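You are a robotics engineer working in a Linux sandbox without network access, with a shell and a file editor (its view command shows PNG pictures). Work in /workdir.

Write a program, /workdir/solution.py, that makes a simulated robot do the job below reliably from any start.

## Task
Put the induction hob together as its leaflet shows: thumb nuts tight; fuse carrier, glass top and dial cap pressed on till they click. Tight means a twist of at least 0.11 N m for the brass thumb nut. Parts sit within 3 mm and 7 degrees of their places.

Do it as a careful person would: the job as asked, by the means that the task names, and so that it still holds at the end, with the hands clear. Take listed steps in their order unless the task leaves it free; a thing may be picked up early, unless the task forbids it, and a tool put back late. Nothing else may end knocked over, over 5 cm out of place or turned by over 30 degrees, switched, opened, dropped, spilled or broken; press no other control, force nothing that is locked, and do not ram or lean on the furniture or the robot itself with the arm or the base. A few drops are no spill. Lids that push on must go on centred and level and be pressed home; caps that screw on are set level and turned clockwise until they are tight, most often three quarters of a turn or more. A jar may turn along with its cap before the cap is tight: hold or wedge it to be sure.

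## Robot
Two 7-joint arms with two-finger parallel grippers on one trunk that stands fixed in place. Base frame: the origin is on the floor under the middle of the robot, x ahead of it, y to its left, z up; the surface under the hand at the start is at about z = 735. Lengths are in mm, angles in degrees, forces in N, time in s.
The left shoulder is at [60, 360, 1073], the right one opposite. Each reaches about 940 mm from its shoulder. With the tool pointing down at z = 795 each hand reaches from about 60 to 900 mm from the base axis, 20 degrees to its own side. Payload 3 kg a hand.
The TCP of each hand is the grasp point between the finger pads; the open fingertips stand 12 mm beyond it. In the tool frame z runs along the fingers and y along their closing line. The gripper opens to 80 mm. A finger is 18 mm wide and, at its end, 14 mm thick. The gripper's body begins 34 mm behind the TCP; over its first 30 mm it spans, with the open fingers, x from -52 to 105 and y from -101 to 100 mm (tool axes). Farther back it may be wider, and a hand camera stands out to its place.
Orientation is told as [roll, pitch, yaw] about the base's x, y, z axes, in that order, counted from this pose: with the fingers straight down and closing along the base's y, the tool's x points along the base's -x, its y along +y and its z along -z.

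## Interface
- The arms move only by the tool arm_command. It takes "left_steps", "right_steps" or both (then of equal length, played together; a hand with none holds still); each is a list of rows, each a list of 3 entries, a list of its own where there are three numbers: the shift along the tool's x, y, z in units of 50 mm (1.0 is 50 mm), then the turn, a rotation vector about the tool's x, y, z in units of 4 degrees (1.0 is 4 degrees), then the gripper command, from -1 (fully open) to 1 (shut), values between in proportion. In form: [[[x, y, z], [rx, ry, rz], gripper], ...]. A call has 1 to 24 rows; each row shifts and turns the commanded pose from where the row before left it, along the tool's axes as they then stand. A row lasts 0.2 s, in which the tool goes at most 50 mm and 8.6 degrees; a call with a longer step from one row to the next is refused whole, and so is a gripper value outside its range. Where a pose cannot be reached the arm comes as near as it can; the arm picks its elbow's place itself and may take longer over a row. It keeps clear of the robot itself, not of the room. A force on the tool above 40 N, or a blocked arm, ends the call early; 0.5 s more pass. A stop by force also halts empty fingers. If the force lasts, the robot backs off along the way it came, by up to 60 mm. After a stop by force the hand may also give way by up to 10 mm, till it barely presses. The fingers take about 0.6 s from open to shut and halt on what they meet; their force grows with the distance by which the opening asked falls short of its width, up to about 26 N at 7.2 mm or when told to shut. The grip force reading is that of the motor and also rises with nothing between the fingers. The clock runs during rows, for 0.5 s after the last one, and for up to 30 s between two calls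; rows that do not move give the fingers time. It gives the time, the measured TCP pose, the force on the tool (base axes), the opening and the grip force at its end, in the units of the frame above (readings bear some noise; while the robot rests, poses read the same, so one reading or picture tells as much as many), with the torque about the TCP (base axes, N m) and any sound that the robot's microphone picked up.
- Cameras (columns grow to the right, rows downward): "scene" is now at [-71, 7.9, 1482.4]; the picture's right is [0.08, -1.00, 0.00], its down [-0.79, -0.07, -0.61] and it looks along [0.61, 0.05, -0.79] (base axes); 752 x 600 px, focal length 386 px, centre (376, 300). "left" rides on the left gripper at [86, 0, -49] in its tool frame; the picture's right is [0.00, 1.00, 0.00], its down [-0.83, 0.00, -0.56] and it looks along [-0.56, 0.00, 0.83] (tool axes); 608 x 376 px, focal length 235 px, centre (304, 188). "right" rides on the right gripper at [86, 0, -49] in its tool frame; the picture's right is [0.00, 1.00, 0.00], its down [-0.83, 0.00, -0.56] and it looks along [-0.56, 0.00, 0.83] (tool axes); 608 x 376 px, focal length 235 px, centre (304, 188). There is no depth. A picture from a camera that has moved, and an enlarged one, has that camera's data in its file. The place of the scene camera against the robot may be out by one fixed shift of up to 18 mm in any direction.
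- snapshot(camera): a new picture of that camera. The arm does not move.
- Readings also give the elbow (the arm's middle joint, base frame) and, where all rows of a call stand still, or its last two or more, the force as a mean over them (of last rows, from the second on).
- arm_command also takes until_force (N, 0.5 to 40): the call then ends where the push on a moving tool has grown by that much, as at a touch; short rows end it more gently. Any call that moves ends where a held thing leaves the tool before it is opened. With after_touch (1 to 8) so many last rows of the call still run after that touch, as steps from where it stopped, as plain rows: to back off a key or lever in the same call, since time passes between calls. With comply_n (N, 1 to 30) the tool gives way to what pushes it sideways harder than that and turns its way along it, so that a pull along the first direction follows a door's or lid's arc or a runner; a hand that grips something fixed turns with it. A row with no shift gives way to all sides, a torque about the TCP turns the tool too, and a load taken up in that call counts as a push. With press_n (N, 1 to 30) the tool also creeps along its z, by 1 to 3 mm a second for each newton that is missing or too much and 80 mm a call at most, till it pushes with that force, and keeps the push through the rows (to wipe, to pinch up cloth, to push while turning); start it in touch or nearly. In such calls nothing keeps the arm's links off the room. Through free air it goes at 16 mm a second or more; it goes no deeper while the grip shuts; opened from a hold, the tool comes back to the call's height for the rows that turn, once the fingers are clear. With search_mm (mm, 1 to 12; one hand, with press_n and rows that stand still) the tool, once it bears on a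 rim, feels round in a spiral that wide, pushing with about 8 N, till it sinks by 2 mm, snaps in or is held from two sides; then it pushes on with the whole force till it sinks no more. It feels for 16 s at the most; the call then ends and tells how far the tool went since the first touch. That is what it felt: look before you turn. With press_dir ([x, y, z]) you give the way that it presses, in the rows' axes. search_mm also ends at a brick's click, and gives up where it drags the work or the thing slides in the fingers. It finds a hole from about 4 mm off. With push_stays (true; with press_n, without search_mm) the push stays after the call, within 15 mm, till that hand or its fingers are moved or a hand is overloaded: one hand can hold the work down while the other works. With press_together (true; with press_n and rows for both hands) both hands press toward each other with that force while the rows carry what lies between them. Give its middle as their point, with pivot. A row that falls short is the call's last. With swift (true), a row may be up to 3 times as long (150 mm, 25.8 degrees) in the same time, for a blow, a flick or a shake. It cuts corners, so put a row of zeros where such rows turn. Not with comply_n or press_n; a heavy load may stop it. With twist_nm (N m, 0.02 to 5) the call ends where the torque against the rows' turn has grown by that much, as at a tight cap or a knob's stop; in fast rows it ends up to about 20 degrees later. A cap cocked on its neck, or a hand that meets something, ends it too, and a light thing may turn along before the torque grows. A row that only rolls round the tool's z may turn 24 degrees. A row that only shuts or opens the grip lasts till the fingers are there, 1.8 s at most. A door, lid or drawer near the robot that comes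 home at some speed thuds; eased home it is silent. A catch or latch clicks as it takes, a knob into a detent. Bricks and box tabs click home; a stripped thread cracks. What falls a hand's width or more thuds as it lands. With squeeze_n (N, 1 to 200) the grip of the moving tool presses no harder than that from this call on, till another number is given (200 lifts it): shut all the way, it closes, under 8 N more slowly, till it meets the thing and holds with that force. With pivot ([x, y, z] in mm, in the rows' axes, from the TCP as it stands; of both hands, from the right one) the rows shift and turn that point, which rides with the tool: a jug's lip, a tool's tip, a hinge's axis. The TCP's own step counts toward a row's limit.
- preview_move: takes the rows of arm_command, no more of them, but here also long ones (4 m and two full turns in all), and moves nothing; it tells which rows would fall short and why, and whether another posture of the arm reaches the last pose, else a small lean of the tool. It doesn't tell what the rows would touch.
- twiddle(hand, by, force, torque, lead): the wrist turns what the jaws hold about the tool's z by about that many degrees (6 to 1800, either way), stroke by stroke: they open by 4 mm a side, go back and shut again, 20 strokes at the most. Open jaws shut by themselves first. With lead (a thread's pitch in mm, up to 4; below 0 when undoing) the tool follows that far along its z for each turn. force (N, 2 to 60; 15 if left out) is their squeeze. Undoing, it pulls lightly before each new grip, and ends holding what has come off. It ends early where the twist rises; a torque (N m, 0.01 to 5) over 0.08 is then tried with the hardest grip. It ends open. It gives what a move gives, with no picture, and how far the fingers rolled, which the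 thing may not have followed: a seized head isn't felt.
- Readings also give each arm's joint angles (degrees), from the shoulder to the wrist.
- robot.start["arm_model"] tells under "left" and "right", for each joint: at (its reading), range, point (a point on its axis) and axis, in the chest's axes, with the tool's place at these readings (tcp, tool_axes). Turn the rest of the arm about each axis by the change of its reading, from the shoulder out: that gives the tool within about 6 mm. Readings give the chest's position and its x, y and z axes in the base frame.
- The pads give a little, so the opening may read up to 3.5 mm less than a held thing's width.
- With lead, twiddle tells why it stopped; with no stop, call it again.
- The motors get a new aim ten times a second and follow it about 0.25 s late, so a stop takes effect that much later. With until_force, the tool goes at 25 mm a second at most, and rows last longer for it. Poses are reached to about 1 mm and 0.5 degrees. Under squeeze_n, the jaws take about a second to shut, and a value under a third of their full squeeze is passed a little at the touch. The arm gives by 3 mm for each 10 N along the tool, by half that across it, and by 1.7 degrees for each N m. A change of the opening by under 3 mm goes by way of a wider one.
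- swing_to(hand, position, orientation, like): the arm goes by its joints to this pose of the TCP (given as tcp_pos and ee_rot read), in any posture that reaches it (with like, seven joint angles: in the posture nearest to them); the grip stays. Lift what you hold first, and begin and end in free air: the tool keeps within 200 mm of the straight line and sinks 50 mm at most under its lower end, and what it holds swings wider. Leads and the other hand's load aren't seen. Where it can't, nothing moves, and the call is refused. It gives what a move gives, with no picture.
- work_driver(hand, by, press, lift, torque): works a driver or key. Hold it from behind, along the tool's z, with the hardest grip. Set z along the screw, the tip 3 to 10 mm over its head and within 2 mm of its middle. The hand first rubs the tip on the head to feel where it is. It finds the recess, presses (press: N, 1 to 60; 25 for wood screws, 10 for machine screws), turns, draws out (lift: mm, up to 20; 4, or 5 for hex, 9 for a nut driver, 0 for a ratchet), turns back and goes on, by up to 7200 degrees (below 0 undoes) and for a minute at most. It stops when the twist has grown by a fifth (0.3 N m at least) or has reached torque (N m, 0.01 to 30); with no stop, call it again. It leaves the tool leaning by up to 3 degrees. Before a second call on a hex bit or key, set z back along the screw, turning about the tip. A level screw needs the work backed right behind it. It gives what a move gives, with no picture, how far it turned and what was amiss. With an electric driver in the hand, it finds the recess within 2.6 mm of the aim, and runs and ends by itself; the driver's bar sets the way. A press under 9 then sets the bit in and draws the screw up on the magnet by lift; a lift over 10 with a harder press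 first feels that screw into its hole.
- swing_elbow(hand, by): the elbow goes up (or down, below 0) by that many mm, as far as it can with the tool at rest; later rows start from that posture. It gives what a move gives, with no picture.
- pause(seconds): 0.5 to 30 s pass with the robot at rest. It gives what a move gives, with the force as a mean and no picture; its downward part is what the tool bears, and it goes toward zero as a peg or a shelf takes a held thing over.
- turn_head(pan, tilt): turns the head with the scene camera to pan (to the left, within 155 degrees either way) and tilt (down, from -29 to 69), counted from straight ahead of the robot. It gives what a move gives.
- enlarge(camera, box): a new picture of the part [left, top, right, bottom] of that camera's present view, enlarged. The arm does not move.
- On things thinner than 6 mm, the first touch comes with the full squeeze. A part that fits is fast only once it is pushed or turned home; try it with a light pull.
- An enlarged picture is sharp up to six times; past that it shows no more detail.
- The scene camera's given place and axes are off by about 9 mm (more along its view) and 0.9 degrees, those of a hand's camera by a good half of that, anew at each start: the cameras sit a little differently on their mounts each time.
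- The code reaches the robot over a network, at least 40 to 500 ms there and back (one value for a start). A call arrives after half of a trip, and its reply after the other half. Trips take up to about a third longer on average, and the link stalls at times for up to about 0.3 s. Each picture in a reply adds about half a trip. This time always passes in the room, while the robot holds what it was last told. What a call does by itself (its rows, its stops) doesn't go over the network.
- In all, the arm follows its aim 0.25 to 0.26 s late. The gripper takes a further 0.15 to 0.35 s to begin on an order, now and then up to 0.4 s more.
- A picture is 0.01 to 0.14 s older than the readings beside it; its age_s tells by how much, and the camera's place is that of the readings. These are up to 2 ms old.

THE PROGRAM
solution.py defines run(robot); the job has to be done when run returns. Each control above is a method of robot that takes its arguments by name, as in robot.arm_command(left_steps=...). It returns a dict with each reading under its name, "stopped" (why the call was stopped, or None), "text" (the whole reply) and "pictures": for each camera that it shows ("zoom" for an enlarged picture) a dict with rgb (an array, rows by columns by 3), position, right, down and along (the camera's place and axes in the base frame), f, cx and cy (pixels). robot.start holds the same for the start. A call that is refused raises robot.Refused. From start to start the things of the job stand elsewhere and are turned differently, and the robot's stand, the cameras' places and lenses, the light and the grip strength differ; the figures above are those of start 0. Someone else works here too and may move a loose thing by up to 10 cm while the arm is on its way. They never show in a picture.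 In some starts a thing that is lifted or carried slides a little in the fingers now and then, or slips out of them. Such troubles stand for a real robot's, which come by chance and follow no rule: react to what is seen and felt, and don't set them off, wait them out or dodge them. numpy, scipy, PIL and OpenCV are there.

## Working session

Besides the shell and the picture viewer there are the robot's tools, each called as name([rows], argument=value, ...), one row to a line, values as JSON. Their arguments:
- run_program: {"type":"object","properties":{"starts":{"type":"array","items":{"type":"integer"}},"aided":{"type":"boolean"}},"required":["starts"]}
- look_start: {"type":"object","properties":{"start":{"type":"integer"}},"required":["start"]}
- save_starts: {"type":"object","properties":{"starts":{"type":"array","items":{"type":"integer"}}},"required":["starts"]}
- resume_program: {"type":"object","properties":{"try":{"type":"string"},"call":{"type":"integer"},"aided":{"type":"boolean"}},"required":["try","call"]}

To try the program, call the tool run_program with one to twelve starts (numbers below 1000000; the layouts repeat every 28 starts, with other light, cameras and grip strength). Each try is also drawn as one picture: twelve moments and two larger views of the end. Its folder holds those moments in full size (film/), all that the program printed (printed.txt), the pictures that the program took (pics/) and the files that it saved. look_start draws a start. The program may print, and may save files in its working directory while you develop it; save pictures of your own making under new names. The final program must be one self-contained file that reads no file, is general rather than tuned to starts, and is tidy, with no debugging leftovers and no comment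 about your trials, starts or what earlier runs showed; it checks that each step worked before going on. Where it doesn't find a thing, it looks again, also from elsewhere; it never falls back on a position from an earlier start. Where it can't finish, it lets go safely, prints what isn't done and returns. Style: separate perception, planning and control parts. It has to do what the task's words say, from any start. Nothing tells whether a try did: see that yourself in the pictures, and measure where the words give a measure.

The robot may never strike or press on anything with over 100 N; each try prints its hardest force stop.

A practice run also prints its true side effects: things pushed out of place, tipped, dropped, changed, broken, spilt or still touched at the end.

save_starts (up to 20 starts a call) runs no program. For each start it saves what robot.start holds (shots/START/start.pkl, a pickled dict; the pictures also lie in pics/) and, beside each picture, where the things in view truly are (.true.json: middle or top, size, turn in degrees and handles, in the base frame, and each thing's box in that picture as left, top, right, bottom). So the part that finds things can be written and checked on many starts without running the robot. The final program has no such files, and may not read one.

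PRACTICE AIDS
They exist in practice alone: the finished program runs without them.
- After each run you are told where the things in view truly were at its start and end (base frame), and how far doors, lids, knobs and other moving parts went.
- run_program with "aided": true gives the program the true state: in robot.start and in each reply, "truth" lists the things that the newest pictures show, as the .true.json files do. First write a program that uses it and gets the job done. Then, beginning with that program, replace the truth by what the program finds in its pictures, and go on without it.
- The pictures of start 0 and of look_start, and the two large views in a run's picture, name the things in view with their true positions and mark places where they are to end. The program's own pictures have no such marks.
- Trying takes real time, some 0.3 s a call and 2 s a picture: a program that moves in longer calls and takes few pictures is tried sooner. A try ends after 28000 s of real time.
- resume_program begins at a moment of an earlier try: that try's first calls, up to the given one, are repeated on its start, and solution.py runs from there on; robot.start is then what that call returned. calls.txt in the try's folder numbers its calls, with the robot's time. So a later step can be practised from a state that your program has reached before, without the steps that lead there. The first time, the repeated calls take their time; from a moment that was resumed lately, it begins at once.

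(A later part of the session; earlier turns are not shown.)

```bash
cd /workdir; ls; wc -l src/*.py dev/*.py; cat build.sh
```

```text
__pycache__
build.sh
dev
lg.sh
pics
res.sh
runs
shots
solution.py
src
start0
tmp
   118 src/a_geometry.py
   176 src/b_shapes.py
   183 src/c_models.py
   144 src/c_parts.py
   238 src/d_vision.py
   330 src/e_find.py
    73 src/e_scene.py
   109 src/f_reach.py
   139 src/g_relief.py
   335 src/h_plan.py
   190 src/k_hand.py
   172 src/l_look.py
   196 src/m_handle.py
   125 src/n_pair.py
   170 src/z_job.py
    11 dev/cal0.py
    11 dev/cal1.py
    14 dev/cal2.py
    12 dev/chk.py
    29 dev/core.py
     7 dev/det0.py
    10 dev/det1.py
    26 dev/det2.py
     6 dev/det3.py
    17 dev/det4.py
    55 dev/dims.py
    14 dev/ed.py
    17 dev/hand.py
    98 dev/harness.py
    10 dev/iktest.py
    68 dev/lib0.py
    16 dev/mont.py
    11 dev/prep.py
     9 dev/rd.py
     9 dev/reachstat.py
    39 dev/rp.py
    39 dev/sfm.py
     4 dev/sh.py
    54 dev/survey.py
    43 dev/sv.py
    27 dev/t1.py
    15 dev/t2.py
    35 dev/t3.py
    17 dev/t4.py
     6 dev/t5.py
    15 dev/t6.py
    10 dev/t7.py
    24 dev/tones.py
    28 dev/topview.py
    28 dev/tri.py
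  3532 total
#!/bin/sh
# usage: build.sh [extra files appended after the modules]
cd /workdir; cat src/*.py "$@" > solution.py; python3 -m py_compile solution.py && wc -l solution.py
```

```bash
cd /workdir; cat src/a_geometry.py src/b_shapes.py src/c_parts.py
```

```text
"""Assembles an induction hob with a two-armed robot.

The file has five parts: geometry, the shapes of the things, perception, planning and control.
The job itself, in the leaflet's order, comes last. Lengths are in mm and angles in degrees.
"""
import collections
import contextlib
import functools
import itertools
from dataclasses import dataclass, field

import cv2
import numpy as np
from scipy import fft, ndimage
from scipy.spatial import ConvexHull
from scipy.spatial.transform import Rotation

# ======================================================================================
# Geometry. A pose is a 4 x 4 matrix.
# ======================================================================================

UP = np.array([0.0, 0.0, 1.0])
TOOL_DOWN = np.diag([-1.0, 1.0, -1.0])


def pose_of(position=(0, 0, 0), rotation=None):
    pose = np.eye(4)
    pose[:3, 3] = position
    if rotation is not None:
        pose[:3, :3] = rotation
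    return pose


def turn(axis, degrees):
    """Rotation matrix about 'x', 'y' or 'z'."""
    c, s = np.cos(np.radians(degrees)), np.sin(np.radians(degrees))
    return np.array({"x": [[1, 0, 0], [0, c, -s], [0, s, c]],
                     "y": [[c, 0, s], [0, 1, 0], [-s, 0, c]],
                     "z": [[c, -s, 0], [s, c, 0], [0, 0, 1]]}[axis], float)


def flat_pose(x, y, z, yaw=0.0):
    return pose_of((x, y, z), turn("z", yaw))


def from_rotvec(radians):
    return Rotation.from_rotvec(radians).as_matrix()


def to_rotvec(rotation):
    return Rotation.from_matrix(rotation).as_rotvec()


def inverse(pose):
    return pose_of(-pose[:3, :3].T @ pose[:3, 3], pose[:3, :3].T)


def squared(pose):
    """The pose without the rounding errors that its axes have gathered."""
    left, _, right = np.linalg.svd(pose[:3, :3])
    return pose_of(pose[:3, 3], left @ right)


def apply(pose, points):
    return np.asarray(points, float) @ pose[:3, :3].T + pose[:3, 3]


def shifted(pose, shift):
    return pose_of(pose[:3, 3] + shift, pose[:3, :3])


def raised(pose, height):
    return shifted(pose, height * UP)


def unit(vectors):
    vectors = np.asarray(vectors, float)
    return vectors / np.maximum(np.linalg.norm(vectors, axis=-1, keepdims=True), 1e-9)


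def heading(degrees):
    return np.array([np.cos(np.radians(degrees)), np.sin(np.radians(degrees)), 0.0])


def bearing(vector):
    return float(np.degrees(np.arctan2(vector[1], vector[0])))


def yaw_of(pose):
    return bearing(pose[:3, 0])


def tilt_of(pose):
    return float(np.degrees(np.arccos(np.clip(pose[2, 2], -1, 1))))


def wrap(degrees, period=360.0):
    return (degrees + period / 2) % period - period / 2


def distance(a, b):
    return float(np.linalg.norm(a[:3, 3] - b[:3, 3]))


def angle_between(a, b):
    return float(np.degrees(np.arccos(np.clip((np.trace(a[:3, :3].T @ b[:3, :3]) - 1) / 2, -1, 1))))


def blend(a, b, share):
    rotvec = to_rotvec(a[:3, :3].T @ b[:3, :3])
    return pose_of(a[:3, 3] + share * (b[:3, 3] - a[:3, 3]), a[:3, :3] @ from_rotvec(share * rotvec))


def spaced(low, high, step):
    """Evenly spread values that keep half a step from both ends."""
    count = max(1, int(round(abs(high - low) / step)))
    return low + (np.arange(count) + 0.5) / count * (high - low)


# ======================================================================================
# Shapes. Each thing is a set of boxes and upright cylinders; z = 0 is its lowest point.
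# ======================================================================================

@dataclass
class Solid:
    """A box or a cylinder. A flat one is a hole or a print: it has an outline but no bulk."""
    pose: np.ndarray
    half: np.ndarray
    tone: str
    round: bool = False
    bevel: float = 0.0

    @property
    def flat(self):
        return self.half[2] == 0

    def corners(self):
        rim = [heading(a)[:2] for a in range(0, 360, 15)] if self.round else itertools.product((1, -1), repeat=2)
        return apply(self.pose, np.array([(x, y, z) for x, y in rim for z in (1, -1)]) * self.half)

    def gap(self, points):
        """Distance of points from the solid, below zero inside it."""
        local = (points - self.pose[:3, 3]) @ self.pose[:3, :3]
        over = np.abs(local) - self.half
        if self.round:
            over = np.stack([np.hypot(local[..., 0], local[..., 1]) - self.half[0], over[..., 2]], -1)
        return np.linalg.norm(np.maximum(over, 0), axis=-1) + np.minimum(over.max(-1), 0)

    def hides(self, points, eye, shrink=0.15):
        """Which of the points the solid hides from the eye."""
        start = (points - self.pose[:3, 3]) @ self.pose[:3, :3]
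        way = (eye - self.pose[:3, 3]) @ self.pose[:3, :3] - start
        way[np.abs(way) < 1e-9] = 1e-9
        half = np.maximum(self.half - shrink, 0.01)
        one, other = (-half - start) / way, (half - start) / way
        enter, leave = np.minimum(one, other), np.maximum(one, other)
        if self.round:
            a = (way[:, :2] ** 2).sum(1)
            b = (way[:, :2] * start[:, :2]).sum(1)
            root = b * b - a * ((start[:, :2] ** 2).sum(1) - half[0] ** 2)
            span = np.where(root > 0, np.sqrt(np.abs(root)), -1e9)
            enter[:, :2], leave[:, :2] = ((-b - span) / a)[:, None], ((-b + span) / a)[:, None]
        return np.maximum(enter.max(1), 0) < np.minimum(leave.min(1), 1)

    def edges(self, step):
        """Points along the edges, with the normals of the two faces that meet there."""
        rows = []
        if self.round:
            for angle in spaced(0, 360, min(30, np.degrees(step / self.half[0]))):
                out = heading(angle)
                for side in (1,) if self.flat else (1, -1):
                    rows.append((out * self.half[0] + side * self.half[2] * UP, side * UP, out))
        else:
            axes = np.eye(3)
            for along, a, b in ((0, 2, 1), (1, 2, 0)) + (() if self.flat else ((2, 0, 1),)):
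                for sign_a, sign_b in itertools.product((1,) if self.flat else (1, -1), (1, -1)):
                    corner = sign_a * self.half[a] * axes[a] + sign_b * self.half[b] * axes[b]
                    rows += [(corner + t * axes[along], sign_a * axes[a], sign_b * axes[b])
                             for t in spaced(-self.half[along], self.half[along], step)]
        points, first, second = np.array(rows).transpose(1, 0, 2)
        return apply(self.pose, points), first @ self.pose[:3, :3].T, second @ self.pose[:3, :3].T

    def skin(self, step):
        """Points spread over the faces, with their normals."""
        hx, hy, hz = self.half
        rows = [((x, y, side * hz), side * UP) for side in ((1,) if self.flat else (1, -1))
                for x in spaced(-hx, hx, step) for y in spaced(-hy, hy, step)
                if not self.round or np.hypot(x, y) < hx]
        for z in () if self.flat else spaced(-hz, hz, step):
            if self.round:
                rows += [(heading(a) * hx + z * UP, heading(a))
                         for a in spaced(0, 360, min(90, np.degrees(step / hx)))]
            else:
                rows += [((s * hx, y, z), (s, 0, 0)) for s in (1, -1) for y in spaced(-hy, hy, step)]
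                rows += [((x, s * hy, z), (0, s, 0)) for s in (1, -1) for x in spaced(-hx, hx, step)]
        points, normals = np.array(rows, float).transpose(1, 0, 2)
        return apply(self.pose, points), normals @ self.pose[:3, :3].T


def box(x0, x1, y0, y1, z0, z1, tone, bevel=0.4, frame=None):
    pose = pose_of(((x0 + x1) / 2, (y0 + y1) / 2, (z0 + z1) / 2))
    half = np.abs([x1 - x0, y1 - y0, z1 - z0]) / 2
    return Solid(pose if frame is None else frame @ pose, half, tone, False, bevel)


def rod(x, y, radius, z0, z1, tone, bevel=0.0):
    return Solid(pose_of((x, y, (z0 + z1) / 2)), np.array([radius, radius, (z1 - z0) / 2]), tone, True, bevel)


def disc(x, y, radius, z, tone="hole"):
    return rod(x, y, radius, z, z, tone)


def patch(x0, x1, y0, y1, z, tone):
    return box(x0, x1, y0, y1, z, z, tone, 0.0)


class Shape:
    """The solids of a thing, with sample points on their visible edges and faces."""

    def __init__(self, solids, step):
        self.solids, self.step = solids, step
        self.bulk = [s for s in solids if not s.flat]
        parts = [self._true_edges(index, solid) for index, solid in enumerate(solids)]
        self.edge, self.first, self.second, self.bevel, self.weight, self.owner = map(np.concatenate, zip(*parts))
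        parts = [self._true_skin(solid) for solid in solids]
        self.skin, self.normal, self.tone = map(np.concatenate, zip(*parts))
        self.cloud = np.vstack([self.edge, self.skin])
        self.corners = np.vstack([solid.corners for solid in solids])
        ends = np.cumsum([0] + [len(solid.corners) for solid in solids])
        self.parts = [slice(*pair) for pair in zip(ends, ends[1:])]
        self.hull = self.corners[ConvexHull(self.corners).vertices]
        self.tones = sorted({solid.tone for solid in solids} - {"hole"})
        self.low, self.high = self.cloud.min(0), self.cloud.max(0)
        self.centre = (self.low + self.high) / 2
        self.radius = float(np.linalg.norm(self.cloud - self.centre, axis=1).max())

    def gap(self, points):
        return np.min([solid.gap(points) for solid in self.bulk], axis=0)

    def hides(self, points, eye):
        return np.any([solid.hides(points, eye) for solid in self.bulk], axis=0)

    def _true_edges(self, index, solid):
        """Drops the edges that lie inside the thing or between faces that look alike."""
        points, first, second = solid.edges(self.step)
        if solid.flat:
            keep = self.gap(points + 0.3 * first) > 0
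            weight = np.full(len(points), 0.6 if solid.tone == "hole" else 1.0)
            bevel = np.full(len(points), -1.0)
        else:
            a, b, both = (self.gap(points + 0.1 * way) < 0
                          for way in (first - second, second - first, first + second))
            convex, hollow = ~(a | b | both), both & (a ^ b)
            keep, weight = convex | hollow, np.where(convex, 1.0, 0.6)
            bevel = np.where(convex, solid.bevel, -1.0)
        return tuple(v[keep] for v in (points, first, second, bevel, weight, np.full(len(points), index)))

    def _true_skin(self, solid):
        points, normals = solid.skin(2.2 * self.step)
        keep = self.gap(points + 0.2 * normals) > 0
        for other in self.solids:
            if other.flat and other is not solid:
                keep &= other.gap(points) > 0.3
        return points[keep], normals[keep], np.full(keep.sum(), solid.tone, dtype="U8")

    def outline(self, eye):
        """The edges as seen from the eye: points, tangents, weights and the solid of each."""
        sight = unit(eye - self.edge)
        facing_a, facing_b = (sight * self.first).sum(1), (sight * self.second).sum(1)
        tangent = np.cross(self.first, self.second)
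        rim = (facing_a > 0) != (facing_b > 0)
        middle = self.first + self.second
        across = unit(np.cross(tangent, sight))
        across *= np.sign((across * middle).sum(1, keepdims=True))
        inset = np.where(rim[:, None], across, unit(middle)) - middle
        points = self.edge + np.maximum(self.bevel, 0)[:, None] * inset
        weight = self.weight * np.where(rim | (self.bevel < 0), 1.0, 0.4)
        seen = (facing_a > 0.05) | ((facing_b > 0.05) & (self.bevel >= 0)) | (self.bevel < 0)
        rows = [(self.edge[seen], points[seen], tangent[seen], weight[seen], self.owner[seen])]
        for index, solid in enumerate(self.solids):
            away = (eye - solid.pose[:3, 3])[:2]
            if solid.round and not solid.flat and np.linalg.norm(away) > 1.5 * solid.half[0]:
                spread = np.degrees(np.arccos(solid.half[0] / np.linalg.norm(away)))
                flank = np.array([solid.pose[:3, 3] + heading(bearing(away) + side * spread) * solid.half[0] + z * UP
                                  for side in (1, -1) for z in spaced(-solid.half[2], solid.half[2], self.step)])
                share = min(1.0, 2 * np.linalg.norm(away) / np.linalg.norm(eye - solid.pose[:3, 3]))
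                rows.append((flank, flank, np.tile(UP, (len(flank), 1)), np.full(len(flank), share),
                             np.full(len(flank), index)))
        corner, *rest = map(np.concatenate, zip(*rows))
        seen = ~self.hides(corner, eye)
        return tuple(v[seen] for v in rest)



@dataclass(frozen=True)
class Handle:
    """Where a thing can be gripped: the middle, the heights of the fingertips and of its top, and its width."""
    x: float
    y: float
    tips: float
    top: float
    width: float
    closing: float = None  # bearing of the closing line; None where it is round
    short: float = 0.0  # how far above its seat the thing has to be let go


HANDLES = {
    "base": [Handle(*(np.array([45, -35]) + 46.7 * heading(a)[:2]), 8.2, 19, 2.6, a) for a in (142, 132, 152, 122, 162)],
    "guide": [Handle(0, 7, 10, 27, 4, 90), Handle(0, 7, 10, 27, 72, 0), Handle(0, 7, 16, 27, 4, 90)],
    "rotor": [Handle(0, 0, 9.3, 16, 30)],
    "bracket": [Handle(0, 0, 2, 12, 34, 90), Handle(0, 0, 5.2, 12, 34)],
    "main board": [Handle(-13, -13.75, 10.5, 23.2, 17.5, 90)],
    "fuse": [Handle(0, 0, 9, 19, 30, 0), Handle(0, 0, 9, 19, 12, 90), Handle(0, 0, 14.4, 19, 30, 0)],
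    "sink": [Handle(0, 0, 21, 27, 34, 90, 4.5), Handle(0, 0, 12, 27, 56, 0), Handle(0, 0, 12, 27, 34, 90)],
    "grille": [Handle(0, 0, 8, 24, 3.8, 0), Handle(0, 0, 15, 24, 3.8, 0)],
    "inlet": [Handle(0, 0, 5, 20, 23, 90), Handle(0, -6, 5, 20, 33.2, 0), Handle(0, 0, 14.4, 20, 23, 90),
              Handle(0, -3.5, 14.4, 20, 33.2, 0)],
    "coil": [Handle(0, 0, 9.3, 17, 34)],
    "sensor": [Handle(0, 0, 10, 16.6, 22)],
    "nut": [Handle(0, 0, 6.2, 12, 18)],
    "key board": [Handle(0, -8, 3.5, 13, 16, 0)],
    "display": [Handle(0, 0, 8, 18, 19.6, 0), Handle(0, 0, 14.4, 18, 37.6, 90, 3.5), Handle(0, 0, 14.4, 18, 19.6, 0)],
    "cap": [Handle(0, 0, 4, 15, 32.4)]}


@dataclass(frozen=True, eq=False)
class Seat:
    """A part's place on its parent."""
    kind: str
    parent: str
    pose: np.ndarray
    entry: float  # the height above that place at which the two first meet
    fastening: str = None  # "click" or "thread"

    @property
    def lean(self):
        """How far the tool may lean while it puts the part on."""
        return {"thread": 0, "click": 19}.get(self.fastening, 28)

    def poses(self, parent_pose):
        """All the poses in which the part sits right."""
        period = SYMMETRY.get(self.kind, 360)
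        angles = (0,) if period == 360 else (0, 180) if period == 180 else range(0, 360, 30)
        return [parent_pose @ self.pose @ flat_pose(0, 0, 0, angle) for angle in angles]

    def nearest(self, parent_pose, pose):
        """Of the poses in which the part sits right, the one nearest to the given pose."""
        place, period = parent_pose @ self.pose, SYMMETRY.get(self.kind, 360)
        yaw = yaw_of(inverse(place) @ pose)
        return place @ flat_pose(0, 0, 0, yaw if period < 90 else yaw - wrap(yaw, period))


LEAFLET = [Seat("guide", "base", pose_of((-68, 8, 7)), 9.5),
           Seat("rotor", "base", pose_of((45, -35, 8.5)), 13.5),
           Seat("bracket", "base", pose_of((45, -35, 25.5)), 8),
           Seat("main board", "base", pose_of((-50, 63, 12)), 7.3),
           Seat("fuse", "main board", pose_of((-40, 22, 2)), 7, "click"),
           Seat("sink", "main board", pose_of((36, -12, -4)), 6),
           Seat("grille", "base", pose_of((-144.5, -55, 11.5)), 32.5),
           Seat("inlet", "base", pose_of((70, 100.1, 16)), 28),
           Seat("coil", "base", pose_of((*COIL_AT, 38)), 14),
           Seat("sensor", "coil", pose_of((0, 0, 8)), 9),
           *(Seat("nut", "base", pose_of((*stud, 42)), 10, "thread") for stud in STUDS),
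           Seat("key board", "base", pose_of((121, 0, 44)), 8),
           Seat("display", "key board", pose_of((0, 30, -3.8)), 5.8),
           Seat("glass", "base", pose_of((0, 0, 37.3)), 16, "click"),
           Seat("cap", "shaft", pose_of((0, 0, 1.2)), 9.5, "click")]
SHAFT_ON_GLASS = pose_of((121, -42, 30.5))
THREAD_PITCH, TIGHT = 0.7, 0.11


def attitudes(kind):
    """The ways in which a part may stand; those on a row of pegs may also lean to either side."""
    axis, angle = {"sink": ("x", 20), "display": ("y", 31)}.get(kind, (None, 0))
    return [np.eye(3)] + ([turn(axis, angle)] if axis else [])


def attitude_of(up):
    """The least rotation that makes this direction of a thing point up."""
    axis = np.cross(up, UP)
    return from_rotvec((unit(axis) if axis.any() else heading(0)) * np.arctan2(np.linalg.norm(axis), up[2]))


def twins(kind, up):
    """The directions of a part that look like this one when they point up."""
    return [up, up * (-1, -1, 1)] if kind in SYMMETRY else [up]


@functools.lru_cache(maxsize=None)
def balanced(kind):
    """The corners of a part, counted from the middle of its bulk."""
    shape = SHAPES[kind]
    grid = np.stack(np.meshgrid(*map(spaced, shape.low, shape.high, [1.5] * 3)), -1).reshape(-1, 3)
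    return np.vstack([solid.corners for solid in shape.bulk]) - grid[shape.gap(grid) < 0.4].mean(0)


def steadiness(kind, up, way):
    """How far a part at rest may be leant that way, and still fall back."""
    heights = balanced(kind) @ unit(up)
    foot = balanced(kind)[heights < heights.min() + 0.3]
    return float(np.degrees(np.arctan2((foot @ way).max(), -heights.min())))


@functools.lru_cache(maxsize=None)
def tumbles(kind):
    """All attitudes in which a part can come to rest after a fall; round ones lie with their x axis level."""
    found = attitudes(kind)
    for plane in ConvexHull(balanced(kind)).equations:
        up = -plane[:3].round(3)
        if min(steadiness(kind, up, heading(angle) @ attitude_of(up)) for angle in range(0, 360, 15)) > 5:
            if SYMMETRY.get(kind, 360) < 90:
                up = np.array([0, np.hypot(*up[:2]), up[2]])
            same = twins(kind, up) + (twins(kind, -up) if kind in ("nut", "grille") else [])
            if all(other[2] @ twin < 0.97 for other in found for twin in same):
                found.append(attitude_of(up))
    return found


def resting_ups(kind):
    """Each direction of a part that can point up while it lies at rest."""
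    return sorted({tuple(twin.round(2)) for attitude in tumbles(kind) for twin in twins(kind, attitude[2])})


def nearest_up(kind, pose):
    return max(resting_ups(kind), key=lambda up: pose[2, :3] @ up)


def tipped(pose):
    return tilt_of(pose) > 40


def lookalikes(kind):
    """The changes of pose after which a part looks much the same."""
    if kind == "sink":
        return [pose_of((pitch, 0, 0)) for pitch in (-7.7, 7.7)]
    return [flat_pose(0, 0, 0, 180)] if kind in ("inlet", "guide") else []
```

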